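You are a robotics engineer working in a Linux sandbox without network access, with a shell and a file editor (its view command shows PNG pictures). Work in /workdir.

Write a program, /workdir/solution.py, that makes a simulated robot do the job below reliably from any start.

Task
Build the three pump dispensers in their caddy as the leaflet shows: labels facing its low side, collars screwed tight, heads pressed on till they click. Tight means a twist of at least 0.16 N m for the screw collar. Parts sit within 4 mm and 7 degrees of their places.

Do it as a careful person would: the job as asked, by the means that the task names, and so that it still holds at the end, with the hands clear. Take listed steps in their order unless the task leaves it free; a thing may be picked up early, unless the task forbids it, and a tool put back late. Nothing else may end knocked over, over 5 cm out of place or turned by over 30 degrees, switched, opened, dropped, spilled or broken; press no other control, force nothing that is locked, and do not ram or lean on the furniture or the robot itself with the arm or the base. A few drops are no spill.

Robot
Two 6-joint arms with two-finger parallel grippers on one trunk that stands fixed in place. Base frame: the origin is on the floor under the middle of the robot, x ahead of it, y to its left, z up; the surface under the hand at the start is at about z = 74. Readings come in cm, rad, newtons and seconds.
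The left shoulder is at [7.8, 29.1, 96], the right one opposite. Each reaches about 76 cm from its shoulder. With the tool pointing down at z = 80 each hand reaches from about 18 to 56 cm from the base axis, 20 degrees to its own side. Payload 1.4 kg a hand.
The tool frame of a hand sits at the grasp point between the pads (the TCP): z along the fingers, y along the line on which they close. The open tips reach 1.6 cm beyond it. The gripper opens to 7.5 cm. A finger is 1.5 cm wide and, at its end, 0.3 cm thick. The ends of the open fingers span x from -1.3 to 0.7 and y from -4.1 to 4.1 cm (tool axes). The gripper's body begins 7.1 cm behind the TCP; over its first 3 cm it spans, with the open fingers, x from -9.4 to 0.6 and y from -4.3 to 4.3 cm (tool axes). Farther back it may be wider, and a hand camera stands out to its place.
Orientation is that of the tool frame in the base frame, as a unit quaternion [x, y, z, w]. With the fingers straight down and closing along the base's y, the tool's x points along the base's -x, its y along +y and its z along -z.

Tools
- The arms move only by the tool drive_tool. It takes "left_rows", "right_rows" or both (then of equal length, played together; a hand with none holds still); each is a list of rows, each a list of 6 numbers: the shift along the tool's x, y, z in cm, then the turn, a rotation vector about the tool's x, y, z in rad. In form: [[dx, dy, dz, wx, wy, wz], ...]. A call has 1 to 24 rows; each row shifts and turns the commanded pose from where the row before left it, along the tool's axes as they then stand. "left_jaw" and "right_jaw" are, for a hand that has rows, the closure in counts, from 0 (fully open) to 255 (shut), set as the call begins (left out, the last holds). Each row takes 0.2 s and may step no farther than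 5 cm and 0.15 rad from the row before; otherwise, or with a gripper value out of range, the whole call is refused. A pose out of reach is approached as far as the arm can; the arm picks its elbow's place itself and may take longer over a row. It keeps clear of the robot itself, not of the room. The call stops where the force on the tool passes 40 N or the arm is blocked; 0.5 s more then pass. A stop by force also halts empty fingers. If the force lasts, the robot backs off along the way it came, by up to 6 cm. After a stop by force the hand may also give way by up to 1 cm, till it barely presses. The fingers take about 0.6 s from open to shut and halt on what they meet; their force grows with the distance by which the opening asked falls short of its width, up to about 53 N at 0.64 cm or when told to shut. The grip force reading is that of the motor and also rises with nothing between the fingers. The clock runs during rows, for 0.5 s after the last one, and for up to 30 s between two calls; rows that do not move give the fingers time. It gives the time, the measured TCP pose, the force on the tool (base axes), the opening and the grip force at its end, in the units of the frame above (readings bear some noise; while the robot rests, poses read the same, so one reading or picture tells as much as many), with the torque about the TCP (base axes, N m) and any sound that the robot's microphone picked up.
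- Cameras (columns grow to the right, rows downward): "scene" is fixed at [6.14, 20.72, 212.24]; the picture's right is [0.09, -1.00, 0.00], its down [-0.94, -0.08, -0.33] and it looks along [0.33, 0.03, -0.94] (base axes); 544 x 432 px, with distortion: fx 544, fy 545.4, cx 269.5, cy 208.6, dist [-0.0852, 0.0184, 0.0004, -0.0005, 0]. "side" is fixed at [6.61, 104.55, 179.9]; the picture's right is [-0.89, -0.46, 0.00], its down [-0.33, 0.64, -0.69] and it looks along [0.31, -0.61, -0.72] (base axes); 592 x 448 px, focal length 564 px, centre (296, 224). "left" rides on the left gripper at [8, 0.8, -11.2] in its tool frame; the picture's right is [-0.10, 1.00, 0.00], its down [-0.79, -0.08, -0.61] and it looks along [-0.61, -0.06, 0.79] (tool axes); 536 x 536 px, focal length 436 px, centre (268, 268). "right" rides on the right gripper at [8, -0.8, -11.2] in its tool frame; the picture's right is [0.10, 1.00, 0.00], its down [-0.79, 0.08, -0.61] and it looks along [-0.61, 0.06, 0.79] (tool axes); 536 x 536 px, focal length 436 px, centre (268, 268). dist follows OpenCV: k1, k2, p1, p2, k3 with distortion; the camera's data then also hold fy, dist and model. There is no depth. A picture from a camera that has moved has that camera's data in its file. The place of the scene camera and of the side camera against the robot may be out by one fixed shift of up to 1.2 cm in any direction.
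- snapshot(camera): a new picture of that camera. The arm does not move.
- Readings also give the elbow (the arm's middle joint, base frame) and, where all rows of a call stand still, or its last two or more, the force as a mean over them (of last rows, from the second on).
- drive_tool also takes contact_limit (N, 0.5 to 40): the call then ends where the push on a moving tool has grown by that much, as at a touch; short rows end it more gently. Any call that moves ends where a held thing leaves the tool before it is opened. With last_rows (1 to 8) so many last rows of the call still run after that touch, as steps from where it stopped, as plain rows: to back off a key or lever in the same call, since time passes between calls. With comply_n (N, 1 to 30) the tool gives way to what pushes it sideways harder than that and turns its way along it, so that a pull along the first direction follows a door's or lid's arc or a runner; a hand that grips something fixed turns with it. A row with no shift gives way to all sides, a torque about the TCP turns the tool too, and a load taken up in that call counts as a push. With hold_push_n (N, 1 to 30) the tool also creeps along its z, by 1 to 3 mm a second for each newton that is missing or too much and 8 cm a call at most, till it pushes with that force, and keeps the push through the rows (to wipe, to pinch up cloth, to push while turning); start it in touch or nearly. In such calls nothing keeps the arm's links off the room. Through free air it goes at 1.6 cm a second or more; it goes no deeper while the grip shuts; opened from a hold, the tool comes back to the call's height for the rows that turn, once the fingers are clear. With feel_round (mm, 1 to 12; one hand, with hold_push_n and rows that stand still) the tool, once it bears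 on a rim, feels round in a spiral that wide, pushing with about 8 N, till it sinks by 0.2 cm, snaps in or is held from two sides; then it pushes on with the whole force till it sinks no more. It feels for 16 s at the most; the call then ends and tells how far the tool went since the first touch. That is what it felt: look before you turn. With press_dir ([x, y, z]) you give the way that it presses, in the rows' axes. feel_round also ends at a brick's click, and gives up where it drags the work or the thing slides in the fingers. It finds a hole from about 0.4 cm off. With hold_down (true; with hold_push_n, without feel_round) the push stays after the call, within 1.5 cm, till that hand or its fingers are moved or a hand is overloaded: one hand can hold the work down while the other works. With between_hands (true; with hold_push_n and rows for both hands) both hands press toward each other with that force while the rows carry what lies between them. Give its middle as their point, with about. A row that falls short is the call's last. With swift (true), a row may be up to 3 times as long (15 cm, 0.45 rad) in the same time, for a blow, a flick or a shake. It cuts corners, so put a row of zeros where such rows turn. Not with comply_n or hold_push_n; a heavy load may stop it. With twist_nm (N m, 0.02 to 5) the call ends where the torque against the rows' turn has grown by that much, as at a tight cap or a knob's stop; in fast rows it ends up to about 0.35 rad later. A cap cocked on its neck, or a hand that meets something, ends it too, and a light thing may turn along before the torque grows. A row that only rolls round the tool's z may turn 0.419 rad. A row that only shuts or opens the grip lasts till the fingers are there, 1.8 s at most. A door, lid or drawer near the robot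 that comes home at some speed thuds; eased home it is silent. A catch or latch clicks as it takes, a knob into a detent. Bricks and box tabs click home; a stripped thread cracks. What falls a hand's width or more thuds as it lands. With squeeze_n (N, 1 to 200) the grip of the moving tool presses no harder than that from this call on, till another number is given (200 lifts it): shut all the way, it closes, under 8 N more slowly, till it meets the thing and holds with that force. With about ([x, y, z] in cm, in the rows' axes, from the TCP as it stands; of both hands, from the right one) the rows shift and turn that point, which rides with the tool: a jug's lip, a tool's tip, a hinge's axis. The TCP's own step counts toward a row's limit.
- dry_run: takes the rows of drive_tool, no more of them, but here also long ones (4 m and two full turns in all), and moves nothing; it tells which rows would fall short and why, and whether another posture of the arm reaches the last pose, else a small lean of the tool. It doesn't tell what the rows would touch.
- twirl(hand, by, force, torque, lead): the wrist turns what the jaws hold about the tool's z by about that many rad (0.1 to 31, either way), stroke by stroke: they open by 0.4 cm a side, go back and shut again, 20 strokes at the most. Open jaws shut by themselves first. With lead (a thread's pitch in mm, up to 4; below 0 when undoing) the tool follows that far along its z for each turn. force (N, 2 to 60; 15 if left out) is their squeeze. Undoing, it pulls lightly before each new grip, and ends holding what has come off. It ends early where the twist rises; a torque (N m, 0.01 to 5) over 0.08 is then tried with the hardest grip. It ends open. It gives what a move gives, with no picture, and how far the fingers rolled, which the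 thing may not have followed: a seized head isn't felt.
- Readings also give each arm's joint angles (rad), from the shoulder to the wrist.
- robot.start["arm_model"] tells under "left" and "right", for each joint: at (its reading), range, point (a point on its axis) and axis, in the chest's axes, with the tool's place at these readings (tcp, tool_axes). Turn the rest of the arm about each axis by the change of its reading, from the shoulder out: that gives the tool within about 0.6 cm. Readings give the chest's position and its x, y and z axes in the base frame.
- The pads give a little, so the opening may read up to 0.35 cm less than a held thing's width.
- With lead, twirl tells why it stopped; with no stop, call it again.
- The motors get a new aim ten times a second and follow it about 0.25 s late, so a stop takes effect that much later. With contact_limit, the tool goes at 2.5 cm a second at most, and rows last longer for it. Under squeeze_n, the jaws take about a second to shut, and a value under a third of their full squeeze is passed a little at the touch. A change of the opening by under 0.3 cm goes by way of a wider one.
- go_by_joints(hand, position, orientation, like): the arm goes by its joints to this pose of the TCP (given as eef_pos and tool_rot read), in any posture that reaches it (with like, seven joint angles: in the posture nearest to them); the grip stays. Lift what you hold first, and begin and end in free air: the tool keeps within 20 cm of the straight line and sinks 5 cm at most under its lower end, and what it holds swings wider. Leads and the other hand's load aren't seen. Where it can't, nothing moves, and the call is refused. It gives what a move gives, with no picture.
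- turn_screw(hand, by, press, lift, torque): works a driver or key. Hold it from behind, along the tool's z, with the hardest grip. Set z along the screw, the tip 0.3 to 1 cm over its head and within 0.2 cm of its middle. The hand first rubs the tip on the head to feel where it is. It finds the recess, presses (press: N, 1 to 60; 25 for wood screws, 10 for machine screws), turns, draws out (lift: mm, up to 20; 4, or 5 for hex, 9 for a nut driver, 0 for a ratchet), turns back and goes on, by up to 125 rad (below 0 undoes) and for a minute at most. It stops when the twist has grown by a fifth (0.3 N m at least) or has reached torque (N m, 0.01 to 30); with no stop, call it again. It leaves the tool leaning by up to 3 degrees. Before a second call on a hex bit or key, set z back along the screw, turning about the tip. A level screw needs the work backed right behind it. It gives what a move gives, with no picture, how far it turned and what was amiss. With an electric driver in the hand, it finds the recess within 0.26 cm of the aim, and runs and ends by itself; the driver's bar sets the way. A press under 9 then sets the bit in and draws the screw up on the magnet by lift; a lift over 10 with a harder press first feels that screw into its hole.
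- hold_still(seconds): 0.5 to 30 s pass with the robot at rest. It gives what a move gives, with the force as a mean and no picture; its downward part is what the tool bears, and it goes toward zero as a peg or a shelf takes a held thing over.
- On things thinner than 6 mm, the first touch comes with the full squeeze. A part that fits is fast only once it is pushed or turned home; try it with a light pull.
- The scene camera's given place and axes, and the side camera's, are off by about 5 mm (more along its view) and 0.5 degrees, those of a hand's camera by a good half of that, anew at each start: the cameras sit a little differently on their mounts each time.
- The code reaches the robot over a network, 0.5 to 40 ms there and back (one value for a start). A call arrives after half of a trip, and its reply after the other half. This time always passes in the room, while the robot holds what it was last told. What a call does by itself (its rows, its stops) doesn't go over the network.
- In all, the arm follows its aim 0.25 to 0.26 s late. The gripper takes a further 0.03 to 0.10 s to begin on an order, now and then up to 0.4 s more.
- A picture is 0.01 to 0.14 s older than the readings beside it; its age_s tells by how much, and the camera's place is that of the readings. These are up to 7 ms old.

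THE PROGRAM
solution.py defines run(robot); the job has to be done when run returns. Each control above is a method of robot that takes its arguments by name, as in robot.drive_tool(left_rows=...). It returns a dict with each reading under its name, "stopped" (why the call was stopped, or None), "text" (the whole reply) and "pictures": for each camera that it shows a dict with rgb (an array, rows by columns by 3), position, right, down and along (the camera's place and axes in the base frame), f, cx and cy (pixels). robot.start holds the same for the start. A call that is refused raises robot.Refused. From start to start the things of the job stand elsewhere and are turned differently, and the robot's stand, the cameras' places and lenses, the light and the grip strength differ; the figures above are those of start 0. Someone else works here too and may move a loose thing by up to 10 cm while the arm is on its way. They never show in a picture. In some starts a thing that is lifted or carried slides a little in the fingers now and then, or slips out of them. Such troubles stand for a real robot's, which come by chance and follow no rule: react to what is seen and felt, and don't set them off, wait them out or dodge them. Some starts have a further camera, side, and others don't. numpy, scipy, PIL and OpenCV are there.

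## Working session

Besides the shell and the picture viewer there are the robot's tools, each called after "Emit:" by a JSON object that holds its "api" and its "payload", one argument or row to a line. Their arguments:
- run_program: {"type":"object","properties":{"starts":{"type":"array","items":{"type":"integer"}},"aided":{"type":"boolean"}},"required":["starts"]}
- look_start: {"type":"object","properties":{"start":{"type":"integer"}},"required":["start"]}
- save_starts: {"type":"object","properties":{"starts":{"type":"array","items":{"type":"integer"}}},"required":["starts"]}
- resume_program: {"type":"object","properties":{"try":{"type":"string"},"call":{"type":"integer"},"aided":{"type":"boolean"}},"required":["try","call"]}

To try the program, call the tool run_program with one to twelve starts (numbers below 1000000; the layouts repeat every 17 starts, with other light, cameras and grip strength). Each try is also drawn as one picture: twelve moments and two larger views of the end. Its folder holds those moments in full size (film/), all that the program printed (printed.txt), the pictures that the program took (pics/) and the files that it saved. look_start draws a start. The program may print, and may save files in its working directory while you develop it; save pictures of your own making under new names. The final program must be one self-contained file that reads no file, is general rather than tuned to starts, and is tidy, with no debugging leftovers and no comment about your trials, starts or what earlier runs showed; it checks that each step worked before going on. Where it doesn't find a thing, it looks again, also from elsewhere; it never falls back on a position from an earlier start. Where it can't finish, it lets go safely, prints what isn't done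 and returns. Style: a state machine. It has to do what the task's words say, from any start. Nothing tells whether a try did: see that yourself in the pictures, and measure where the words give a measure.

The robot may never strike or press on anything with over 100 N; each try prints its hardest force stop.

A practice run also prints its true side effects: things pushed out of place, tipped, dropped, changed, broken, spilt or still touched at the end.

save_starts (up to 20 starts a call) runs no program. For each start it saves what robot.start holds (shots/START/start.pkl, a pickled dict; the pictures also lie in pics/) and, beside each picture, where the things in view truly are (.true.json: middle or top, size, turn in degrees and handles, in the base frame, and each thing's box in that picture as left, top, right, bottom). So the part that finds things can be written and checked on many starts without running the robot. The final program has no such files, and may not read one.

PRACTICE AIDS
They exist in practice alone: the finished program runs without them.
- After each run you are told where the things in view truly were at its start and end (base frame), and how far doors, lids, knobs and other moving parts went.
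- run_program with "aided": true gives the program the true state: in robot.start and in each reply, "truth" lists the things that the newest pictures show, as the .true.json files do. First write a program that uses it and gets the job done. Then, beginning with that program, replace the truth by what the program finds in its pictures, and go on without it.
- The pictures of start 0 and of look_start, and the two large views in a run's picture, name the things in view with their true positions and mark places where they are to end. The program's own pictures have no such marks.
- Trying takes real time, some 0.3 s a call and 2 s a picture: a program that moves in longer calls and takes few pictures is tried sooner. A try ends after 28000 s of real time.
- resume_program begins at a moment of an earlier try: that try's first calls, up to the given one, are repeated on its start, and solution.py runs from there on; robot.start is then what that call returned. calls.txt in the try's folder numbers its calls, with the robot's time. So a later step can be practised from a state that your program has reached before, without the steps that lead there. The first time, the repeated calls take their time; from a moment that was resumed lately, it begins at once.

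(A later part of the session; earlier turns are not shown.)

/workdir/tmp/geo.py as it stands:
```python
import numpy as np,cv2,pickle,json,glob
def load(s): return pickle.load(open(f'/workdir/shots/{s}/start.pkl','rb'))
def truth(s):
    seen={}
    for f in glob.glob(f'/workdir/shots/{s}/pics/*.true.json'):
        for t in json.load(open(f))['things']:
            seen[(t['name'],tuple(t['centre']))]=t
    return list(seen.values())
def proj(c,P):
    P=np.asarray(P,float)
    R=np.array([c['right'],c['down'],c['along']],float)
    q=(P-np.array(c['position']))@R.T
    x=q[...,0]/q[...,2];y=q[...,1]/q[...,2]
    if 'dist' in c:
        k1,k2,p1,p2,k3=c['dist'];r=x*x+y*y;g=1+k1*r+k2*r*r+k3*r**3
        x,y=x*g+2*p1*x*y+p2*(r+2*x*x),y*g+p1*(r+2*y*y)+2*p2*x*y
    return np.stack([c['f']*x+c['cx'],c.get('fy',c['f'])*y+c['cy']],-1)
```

```bash
cd /workdir; cat dev/hooks.py; cat tmp/ck.py tmp/lib.py tmp/ed.py tmp/L.sh; cat tmp/t_fetch.py; ls runs | tail -20
```

```text
# ================================================================ development hooks
import os, pickle, time, traceback, sys, gzip
np.set_printoptions(precision=2, suppress=True, linewidth=200)
_KIND = {'neck seal': 'seal', 'screw collar': 'collar', 'pump head': 'head', 'caddy': 'caddy', 'pump': 'pump', **{c + ' bottle': c for c in COLOURS}}
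class _D: log = None; n = 0; looks = 0; truth = None; t = 0; replies = []; t0 = time.time(); builder = None; overlays = True; prints = 0; depth = 0; events = None
def say(*a):
    print('[%d %.0fs]' % (_D.n, time.time() - _D.t0), *a, file=_D.log, flush=True)
class Proxy:
    def __init__(s, robot): s.robot = robot; s.start = robot.start; s.Refused = robot.Refused
    def __getstate__(s): return dict(start=s.start)
    def __getattr__(s, name):
        if name.startswith('__') or name == 'robot': raise AttributeError(name)
        def call(**k):
            r = getattr(s.robot, name)(**k); _D.n += 1
            _D.truth = r.get('truth', _D.truth)
            pics = {c: {**p, 'rgb': cv2.imencode('.png', p['rgb'])[1]} for c, p in (r.get('pictures') or {}).items()}
            pickle.dump((name, k, {**r, 'pictures': pics}), _D.rec); _D.rec.flush()
            if name != 'snapshot':
                odd = [l for l in r['text'].split('\n') if not l.startswith(('left', 'right', 't:', 'chest', 'truth', 'stops so far', 'heard: none'))]
                if odd or r['stopped']: say('TEXT', r['stopped'], odd)
            return r
        return call
def true_parts():
    out = []
    for t in _D.truth or []:
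        if t['name'] in _KIND: out.append((_KIND[t['name']], np.array(t['centre'], float), t.get('yaw', 0), t.get('tilt', 0)))
    return out
_MID = {'seal': (0, 0, .64), 'pump': (0, 0, -3.6), 'caddy': (0, 0, 3.1), 'collar': (0, 0, 1.1), 'head': (0, -1.55, 1.1)}
def versus(t):
    c = apply(t.T, _MID.get(t.kind, (0, 0, 6.1))); o = [a for a in true_parts() if a[0] == t.kind]
    if not o: return '%s %s' % (t.kind, c)
    k, p, yaw, tilt = min(o, key=lambda a: norm(a[1] - c))
    return '%s true %s yaw %s tilt %s err %s dyaw %.1f lean %.1f' % (t.kind, p, yaw, tilt, c - p, math.degrees(wrap(yaw_of(t.T) - math.radians(yaw), t.shape.period or 1e-9)), math.degrees(lean_of(t.T)))
def overlay(world, name, pic):
    kept = dict(world.table_colours); st = Study(world, name, pic); world.table_colours = kept; im = pic['rgb'][:, :, ::-1].copy(); v = st.view
    for s in st.sight([t for t in world.things if t.located]):
        u = v.project(apply(s.thing.T, s.points)); e, c = st.photo.edges(s.thing.shape.colour, u, s.normals, 2.5)
        for a, ee, cc in zip(np.round(u).astype(int), e, c):
            if 0 <= a[1] < im.shape[0] and 0 <= a[0] < im.shape[1]: im[a[1], a[0]] = (0, 255, 0) if cc > .3 and abs(ee) < 1.5 else (0, 0, 255)
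    return im
_look = World.look
def look(self, name, picture=None, *a, **k):
    picture = picture or self.robot.snapshot(camera=name)['pictures'][name]
    t0 = time.process_time(); st = _look(self, name, picture, *a, **k); q = st.qualities
    say('look', name, '%.1fs' % (time.process_time() - t0), ' '.join('%s%.2f' % (t.kind[:3], v) for t, v in q.items() if name in SIDES or v < .5), *['MISS ' + t.kind for t in st.missing], *['v%s%.1f' % (t.kind[:3], t.votes) for t in q if t.kind in AMBIGUITIES and t.votes < 4 and name in SIDES])
    b = _D.builder
    if b and b.plan and b.plan.part and _D.truth and name in SIDES and b.job and b.state.__name__ not in ('choose', 'search'):
        say('     ', versus(b.plan.part), 'Q%.2f/%.2f' % (q.get(b.plan.part, -1), st.shares.get(b.plan.part, -1)), held(b.plan.part))
        if b.plan.place and b.plan.place.anchor and b.state.__name__ not in ('approach', 'grasp'): say('     ', versus(b.plan.place.anchor))
    if _D.overlays:
        im = overlay(self, name, picture); cv2.putText(im, '%d %s' % (_D.n, b.state.__name__ if b else ''), (4, 16), 0, .55, (255, 0, 255), 2)
        cv2.imwrite('o%04d_%s.jpg' % (_D.n, name), im, [cv2.IMWRITE_JPEG_QUALITY, 92])
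    return st
def held(t):
    if not isinstance(t.parent, Tool): return ''
    e = t.belief.x[t.cells]; return 'inhand %s %s' % (e[:3], np.degrees(e[3:]).round(1))
World.look = look
_stand = World.stand
def stand(self, thing, T):
    was = thing.p if thing.located else None; _stand(self, thing, T)
    if _D.n > 0: say('  STAND from', was, versus(thing))
World.stand = stand
_print = print
def print(*a, **k):
    if 'file' not in k:
        if sys.exc_info()[0] not in (None, Setback): say(traceback.format_exc())
        say('PRINT', *a); a = ('[%d]' % _D.n, *a)
        b = _D.builder
        if b and b.plan and b.plan.part and _D.truth: say('     ', versus(b.plan.part))
        _D.prints += 1
        if not str(a[1]).startswith(('Not done', 'All three', 'Trace')): return
        a = (str(a)[:150], 'setbacks', _D.prints - 1)
    _print(*a, **k)
_settle = Arm.settle
def settle(self, goal, point, slack, *a, **k):
    n = _D.n; e = _settle(self, goal, point, slack, *a, **k)
    say('  settle %d calls err %.2f' % (_D.n - n, e), apply(self.tool.T, point) - apply(goal, point)); return e
Arm.settle = settle
_jaws = Arm.jaws
def jaws(self, *a, **k):
    r = _jaws(self, *a, **k); say('  jaws', a, self.tool.opening, self.reply[self.side + '_grip_force']); return r
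Arm.jaws = jaws
def status(arm, tag=''):
    r = arm.reply; b = _D.builder
    say('  st', tag, 'F', r.get(arm.side + '_mean force', r[arm.side + '_force']), 'M', r[arm.side + '_moment'], 'lag', np.round(1e3 * (arm.aim - arm.tool.q)).astype(int), 'open', arm.tool.opening, 'off %.2f %.2f' % b.offset() if b.plan and b.plan.place else '', 'turned %.2f' % b.job.turned if b.job and b.job.turned else '')
_work = Arm.work
def work(self, path, *a, **k):
    r = _work(self, path, *a, **k); status(self); return r
Arm.work = work
def checkpoint(b):
    with gzip.open('c%04d_%s.pkl' % (_D.n, b.state.__name__), 'wb', 1) as f:
        start = b.world.robot.start
        b.world.robot.start = {**start, 'pictures': {c: {**p, 'rgb': np.zeros_like(p['rgb'])} for c, p in start['pictures'].items()}}
        pickle.dump(b, f); b.world.robot.start = start
class _U(pickle.Unpickler):
    def find_class(s, m, n): return globals()[n] if n in globals() and not m.startswith(('numpy', 'builtins', 'scipy')) else super().find_class(m, n)
def restore(path, robot):
    b = _U(gzip.open(path)).load(); b.world.robot.robot = robot; b.world.robot.Refused = robot.Refused
    _D.n = int(os.path.basename(path)[1:5]); return b
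def _register():
    import types
    if __name__ not in sys.modules or getattr(sys.modules[__name__], 'Builder', None) is not Builder:
        m = types.ModuleType(__name__); m.__dict__.update(globals()); sys.modules[__name__] = m
def traced(b):
    name = b.state.__name__
    if name == 'screw': return
    if name in ('choose', 'approach', 'align', 'recover', 'take_collar', 'thread', 'work_in', 'press', 'drag', 'square', 'verify', 'trim', 'gather'):
        try: checkpoint(b)
        except Exception as e: say('no checkpoint', repr(e))
    say('==', name, b.job or '', *((b.plan.arm.side, 'cost %.2f tilt %.0f' % (b.plan.cost, math.degrees(math.atan2(math.hypot(*b.plan.grip[:2, 2]), -b.plan.grip[2, 2])) * np.sign(-b.plan.grip[2, 0] or 1)), b.plan.part.kind, b.plan.part.p, '' if b.plan.place.anchor else ('RELAY %s' if b.plan.place.entry else 'DRAG %s') % b.plan.place.T[:3, 3]) if name == 'approach' else ()), (b.strokes.arm.side, np.round(b.strokes[2:], 2)) if name == 'square' and b.job.kind == 'collar' else np.degrees(b.askew()).round(1) if name == 'trim' else '')
def _ident(t): return None if t is None else t.side if isinstance(t, Tool) else _D.builder.world.things.index(t)
def _record(cls, name, make):
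    f = getattr(cls, name)
    def g(self, *a, **k):
        if _D.depth == 0 and (_D.builder or name == 'update'):
            pickle.dump((_D.n, _D.builder.state.__name__ if _D.builder else 'init', name, *make(self, *a, **k)), _D.events); _D.events.flush()
        _D.depth += 1
        try: return f(self, *a, **k)
        finally: _D.depth -= 1
    setattr(cls, name, g)
_record(Tool, 'update', lambda s, q, lag, o: (s.side, q, lag, o))
_record(World, 'look', lambda s, name, picture=None, seek=False: (name, picture is not None, seek))
_record(World, 'lose', lambda s, t: (_ident(t),))
_record(World, 'take', lambda s, t, tool, grip: (_ident(t), tool.side, grip))
_record(Thing, 'loosen', lambda s, d: (_ident(s), d))
_record(Thing, 'spin', lambda s, *a: (_ident(s), *a))
_record(Thing, 'attach', lambda s, p, d: (_ident(s), _ident(p), d))
_record(Thing, 'put', lambda s, p, T, d: (_ident(s), _ident(p), T, d, s.T, None))
RESUME = None
LIMIT = 14
def stop_at(b): return b.setbacks >= LIMIT or _D.n > 1500
def resumed(b): pass
def run(robot):
    _register(); _D.log = open('log.txt', 'w'); _D.rec = open('rec.pkl', 'wb'); _D.events = open('events.pkl', 'wb'); _D.truth = robot.start.get('truth'); _D.t0 = time.time()
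    pickle.dump(dict(robot.start), _D.rec)
    try:
        b = _D.builder = restore(RESUME, robot) if RESUME else Builder(Proxy(robot))
        resumed(b)
        while b.state and not stop_at(b):
            traced(b)
            b.step()
        b.report()
    except Exception:
        say(traceback.format_exc()); print(traceback.format_exc()[-400:])
    try: checkpoint(b)
    except Exception: pass
    say('END cpu %.0f' % time.process_time())
from lib import *
import gzip
class Called(Exception): pass
class Proxy:
    class Refused(Exception): pass
    def __getattr__(s,name):
        if name.startswith('__'): raise AttributeError(name)
        def call(**k): raise Called(name)
        return call
class U(pickle.Unpickler):
    def find_class(s,m,n): return Proxy if n=='Proxy' else getattr(S,n) if hasattr(S,n) and not m.startswith(('numpy','builtins','scipy')) else super().find_class(m,n)
def load(run,n): return U(gzip.open(sorted(glob.glob(f'/workdir/runs/{run}/c{n:04d}_*.pkl'))[-1])).load()
import sys,glob,types,pickle,json,cv2,numpy as np,math,time
sys.path[:0]=['/workdir/tmp']
np.set_printoptions(precision=2,suppress=True,linewidth=200)
def module():
    src=''.join(open(f).read() for f in sorted(glob.glob('/workdir/src/p*.py')))
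    open('/workdir/tmp/sol_mod.py','w').write(src)
    import sol_mod;return sol_mod
S=module()
KIND={'neck seal':'seal','screw collar':'collar','pump head':'head','caddy':'caddy','pump':'pump',**{c+' bottle':c for c in('green','brown','blue')}}
def true_poses(T):
    out=[]
    for t in T:
        if t['name'] not in KIND: continue
        k=KIND[t['name']];yaw=math.radians(t['yaw']);sh=S.SHAPES[k];p=np.array(t['centre'],float)-S.turn(2,yaw)@(0,-1.55 if k=='head' else 0,0)
        p[2]-={'seal':.64,'pump':-3.6,'caddy':3.1,'collar':1.1,'head':1.1}.get(k,6.1);out.append((k,p,yaw))
    return out
def compare(world,T):
    o=[];TP=true_poses(T)
    for t in world.things:
        if t.kind in('rack','leaflet'):
            o.append('%s %s'%(t.kind,'%.0f,%.0f,%.0f'%(*t.p[:2],math.degrees(S.yaw_of(t.T))) if t.located else '--'));continue
        if not t.located:o.append(t.kind+' --');continue
        k,p,yaw=min([a for a in TP if a[0]==t.kind],key=lambda a:np.linalg.norm(a[1]-t.p))
        o.append('%s%s %.1f%s'%(t.kind[:4],'?'*int(t.doubted),np.linalg.norm(p-t.p),'/%.0f'%math.degrees(S.wrap(S.yaw_of(t.T)-yaw,t.shape.period)) if t.shape.period else ''))
    return ' | '.join(o)
def overlay(world,name,pic,k=1.5):
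    st=S.Study(world,name,pic);im=cv2.resize(pic['rgb'][:,:,::-1].copy(),None,fx=k,fy=k,interpolation=cv2.INTER_CUBIC);v=st.view
    tool=st.camera.parent
    for s in st.sight([t for t in world.things if t.located]+(list(tool.fingers.values()) if tool else [])):
        u=v.project(S.apply(s.thing.T,s.points));e,c=st.photo.edges(s.thing.shape.colour,u,s.normals,2.5)
        for a,ee,cc in zip(u,e,c): cv2.circle(im,tuple(np.round((a+.5)*k-.5).astype(int).tolist()),1,(0,255,0) if cc>.3 and abs(ee)<1.2 else (0,0,255),-1 if k>1.6 else 0)
    return im
import glob
def rep(old,new,count=1):
    hits=[f for f in sorted(glob.glob('/workdir/src/*.py')) if old in open(f).read()]
    assert len(hits)==1,(len(hits),old)
    s=open(hits[0]).read();assert count==0 or s.count(old)==count,(s.count(old),old)
    open(hits[0],'w').write(s.replace(old,new))
def between(a,b,new):
    hits=[f for f in sorted(glob.glob('/workdir/src/*.py')) if a in open(f).read()]
    assert len(hits)==1,(len(hits),a)
    s=open(hits[0]).read();assert s.count(a)==1,(s.count(a),a);i=s.index(a);j=len(s) if b is None else s.index(b,i+len(a))
    open(hits[0],'w').write(s[:i]+new+s[j:])
#!/bin/bash
# L.sh run from to
awk -v a=$2 -v b=$3 '{n=substr($1,2)+0} /^\[/{on=(n>=a&&n<=b)} on' /workdir/runs/$1/log.txt | sed -E 's/ [0-9]+s\]/]/; s/  +/ /g; s/\[ /[/g' | cut -c1-${4:-190}
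from t_plan import *
def desc(p):
    if not p.arm: return 'none'
    k='borrow' if p.part.kind=='pump' else 'drag' if p.place.entry==0 else 'aside'
    s='%s %s %.1f'%(k,p.arm.side[0],p.cost)
    if k=='borrow': s+=' tilt %.0f'%tilt(p.grip)
    else: s+=' to %s'%p.place.T[:2,3]
    return s
if __name__=='__main__':
  for s in map(int,sys.argv[1:]):
    b=world_from_truth(s);w=b.world
    for t in w.things:
        if t.located and t.kind in('seal','collar','head'):
            tr=S.trouble(b.arms,t)
            if tr>2:
                t0=time.time();A=S.plan_aside(b.arms,t);o=['%d %s %s trouble %.1f'%(s,t.kind,t.p[:2],tr),desc(A)]
                if A.cost>3:
                    mv=S.drag_moves(b.arms,t);o.append('moves %d %.0fs'%(len(mv),time.time()-t0))
                    if mv:
                        o+=[desc(S.plan_drag(a,t,mv)) for a in b.arms];o.append('%.0fs'%(time.time()-t0))
                        for a in b.arms:
                            p=S.plan_borrow(a,t,mv);o.append(desc(p))
                            if p.arm:
                                d=S.plan_drag(a,t,mv,S.inverse(p.grip));o.append('(%s lean %.0f q %s)'%(desc(d),math.degrees(S.lean_of(d.grip)),a.tool.joints_for(S.shift(t.p)@d.grip@p.grip)))
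                print(*o,'%.0fs'%(time.time()-t0),sep=' | ',flush=True)
020_start0
020_start10
020_start14
020_start15
020_start16
020_start2
020_start4
020_start6
021_start10
021_start14
021_start16
021_start22
021_start23
021_start26
021_start29
021_start34
021_start36
021_start38
021_start49
021_start6
```

```bash
cd /workdir; grep -n "PRINT\|STAND" runs/021_start36/log.txt | cut -c1-200 | head -30; ls runs/021_start36 | grep -c jpg; ls runs/021_start36/ | grep -v "^o\|^c0" ; ls runs/021_start36/pics | head; cat tmp/mont.py; cat tmp/t_plan.py; cat tmp/score.py; cat dev/x5.py
```

```text
15:[20 149s]   STAND from [48.99 39.35 74.  ] green true [50.  39.4 80.1] yaw -93.0 tilt 0 err [-1.04 -0.4  -0.  ] dyaw -0.0 lean 0.0
91:[69 416s] PRINT green bottle: the green slipped out of the left hand
97:[72 424s]   STAND from None blue true [29.5 36.6 80.1] yaw -24.0 tilt 0 err [-1.08  0.03 -0.  ] dyaw -1.6 lean 0.0
306:[239 887s]   STAND from [ 31.6  -10.8   73.97] seal true [39.4 -8.8 74.6] yaw -25.0 tilt 0 err [-1.21 -0.12  0.04] dyaw -0.0 lean 0.0
539:[407 1372s] PRINT collar of the green bottle: the collar slipped out of the left hand
545:[409 1387s]   STAND from None collar true [40.3  7.2 75.1] yaw -138.0 tilt 180 err [-1.32 -0.68  0.49] dyaw -0.0 lean 90.0
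547:[412 1401s]   STAND from [35.44  8.63 74.01] collar true [36.1  8.9 75.1] yaw -121.0 tilt 0 err [-1.12 -0.12 -0.  ] dyaw 0.0 lean 0.0
548:[412 1402s]   STAND from [38.56  5.51 75.59] collar true [40.3  7.2 75.1] yaw -138.0 tilt 180 err [-1.1  -0.19 -0.  ] dyaw -0.0 lean 0.0
593:[444 1537s] PRINT collar of the green bottle: it caught on the rim
629:[475 1683s] PRINT collar of the green bottle: it caught on the rim
658:[502 1789s] PRINT collar of the green bottle: the left arm is held back
690:[525 1904s] PRINT collar of the green bottle: it caught on the rim
726:[553 2043s] PRINT collar of the green bottle: it caught on the rim
762:[584 2169s] PRINT collar of the green bottle: it caught on the rim
997:[854 2963s] PRINT collar of the blue bottle: it caught on the rim
1033:[883 3113s] PRINT collar of the blue bottle: it caught on the rim
1069:[911 3249s] PRINT collar of the blue bottle: it caught on the rim
1093:[928 3311s] PRINT collar of the blue bottle: it missed its way in
1129:[958 3424s] PRINT collar of the blue bottle: it caught on the rim
1189:[1005 3577s] PRINT collar of the blue bottle: it caught on the rim
1191:[1005 3577s] PRINT Not done: collar of the blue bottle, head of the green bottle, head of the brown bottle, head of the blue bottle.
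258
c1000_work_in.pkl
c1005_recover.pkl
calls.txt
events.pkl
film.png
log.txt
printed.txt
solution.py
import sys,cv2,numpy as np
def montage(files,cols,out,scale=1.0,crop=None):
    ims=[]
    for f in files:
        im=cv2.imread(f) if isinstance(f,str) else f
        if crop: im=im[crop[1]:crop[3],crop[0]:crop[2]]
        if scale!=1: im=cv2.resize(im,None,fx=scale,fy=scale,interpolation=cv2.INTER_CUBIC if scale>1 else cv2.INTER_AREA)
        ims.append(im)
    h=max(i.shape[0] for i in ims);w=max(i.shape[1] for i in ims)
    rows=(len(ims)+cols-1)//cols
    M=np.zeros((rows*h,cols*w,3),np.uint8)
    for k,i in enumerate(ims):
        M[k//cols*h:k//cols*h+i.shape[0],k%cols*w:k%cols*w+i.shape[1]]=i
    cv2.imwrite(out,M)
if __name__=='__main__':
    montage(sys.argv[4:],int(sys.argv[2]),sys.argv[1],float(sys.argv[3]))
from lib import *
from geo import load,truth
def world_from_truth(s):
    st=load(s);b=S.Builder(types.SimpleNamespace(start=st));w=b.world
    for n in ('scene','side'):
        if n in st['pictures']: w.look(n,st['pictures'][n],seek=True)
    for t in w.things:
        if t.kind not in('rack','leaflet','pump'):t.located=False
    pumps=[p for k,p,yaw in true_poses(truth(s)) if k=='pump']
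    if len(pumps)==3:
        for t in w.all('pump'):t.located=False
        w.stand(w.one('rack'),S.standing((*np.mean(pumps,0)[:2],74),np.pi/2))
    for k,p,yaw in true_poses(truth(s)):
        if k=='pump':continue
        t=next((t for t in w.all(k) if not t.located),None)
        if t:t.put(None,S.standing((p[0],p[1],74),yaw),S.ON_TABLE*.1);w.footprints.append(p[:2])
    return b
def tilt(g): return math.degrees(math.atan2(-g[2,0],-g[2,2]))
if __name__=='__main__':
  for s in map(int,sys.argv[1:]):
    b=world_from_truth(s);w=b.world;o=[];t0=time.time()
    for job in b.jobs:
        b.job=job;txt=job.kind[:2]
        for _ in range(4):
            parts=b.loose_parts()
            if not parts:txt+=' none';break
            p=b.best_plan(parts)
            if not p.arm:txt+=' FAIL %s'%parts[0].p;break
            txt+=' %s%s%s%.1f/%.0f'%('' if p.part.kind==job.kind else '<%s %s>'%(p.part.kind,p.place.T[:2,3]),'' if p.place.anchor else 'drag' if p.place.entry==0 else 'relay',p.arm.side[0].upper(),p.cost,tilt(p.grip))
            p.part.put(p.place.anchor,p.place.local,S.ON_TABLE*.1)
            if p.place.anchor:
                p.part.fitted=True
                if job.kind=='collar':
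                    k=min((S.plan_strokes(a,p.part) for a in b.arms),key=lambda k:k.cost);txt+=' [%s %.0f %.1f]'%(k.arm.side[0],np.degrees(k.tilt),k.first-k.last)
                break
        o.append(txt)
    print(s,'%.0fs'%(time.time()-t0),' | '.join(o),flush=True)
import sys,pickle,math,numpy as np
def wrap(a,p=360): return (a+p/2)%p-p/2
def verdict(T):
    cad=next(t for t in T if t['name']=='caddy');y=math.radians(cad['yaw']);R=np.array([[math.cos(y),math.sin(y)],[-math.sin(y),math.cos(y)]]);o=[]
    for c,x in zip(('green','brown','blue'),(-8,0,8)):
        def near(name,dy=0):
            L=[(R@(np.array(t['centre'][:2])-cad['centre'][:2])-(x,dy),t) for t in T if t['name']==name]
            return min(L,key=lambda a:np.linalg.norm(a[0])) if L else (np.array([99,99]),dict(yaw=0,centre=[0,0,0]))
        e,t=near(c+' bottle');s='%s (%.1f,%.1f) %+.0f'%(c[:2],*e,wrap(t['yaw']-cad['yaw'],180))
        e,t=near('screw collar');s+=' col%.1f'%t['centre'][2] if np.linalg.norm(e)<2 else ' NOCOL'
        e,t=near('pump head',-1.55);s+=' head%.1f %+.0f t%s'%(t['centre'][2],wrap(t['yaw']-cad['yaw']),t.get('tilt',0)) if np.linalg.norm(e)<4 else ' NOHEAD'
        o.append(s)
    return ' | '.join(o)
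if __name__=='__main__':
  for run in sys.argv[1:]:
    f=open(run+'/rec.pkl','rb');last={}
    def upd(T):
        for n in {t['name'] for t in T}:
            new=[t for t in T if t['name']==n]
            last[n]=new+[t for t in last.get(n,[]) if all(np.linalg.norm(np.subtract(t['centre'],u['centre']))>3.5 for u in new)][:3]
    upd(pickle.load(f).get('truth',[]))
    try:
        while 1: upd(pickle.load(f)[2].get('truth') or [])
    except EOFError: pass
    print(run[-11:],verdict([t for L in last.values() for t in L]))
def stop_at(b): return b.setbacks >= 6 or _D.n > 400 or not b.gatheringls: cannot access 'runs/021_start36/pics': No such file or directory
```

```bash
cd /workdir; ls runs/021_start36/o04[0-4]*; python tmp/mont.py tmp/m.png 3 1 $(ls runs/021_start36/o04[0-4]*_left.jpg | head -6)
```

```text
runs/021_start36/o0402_left.jpg
runs/021_start36/o0406_left.jpg
runs/021_start36/o0408_scene.jpg
runs/021_start36/o0409_side.jpg
runs/021_start36/o0412_left.jpg
runs/021_start36/o0413_scene.jpg
runs/021_start36/o0414_side.jpg
runs/021_start36/o0417_left.jpg
runs/021_start36/o0419_left.jpg
runs/021_start36/o0425_left.jpg
runs/021_start36/o0427_left.jpg
runs/021_start36/o0429_left.jpg
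runs/021_start36/o0431_left.jpg
runs/021_start36/o0435_left.jpg
runs/021_start36/o0437_left.jpg
runs/021_start36/o0448_left.jpg
```

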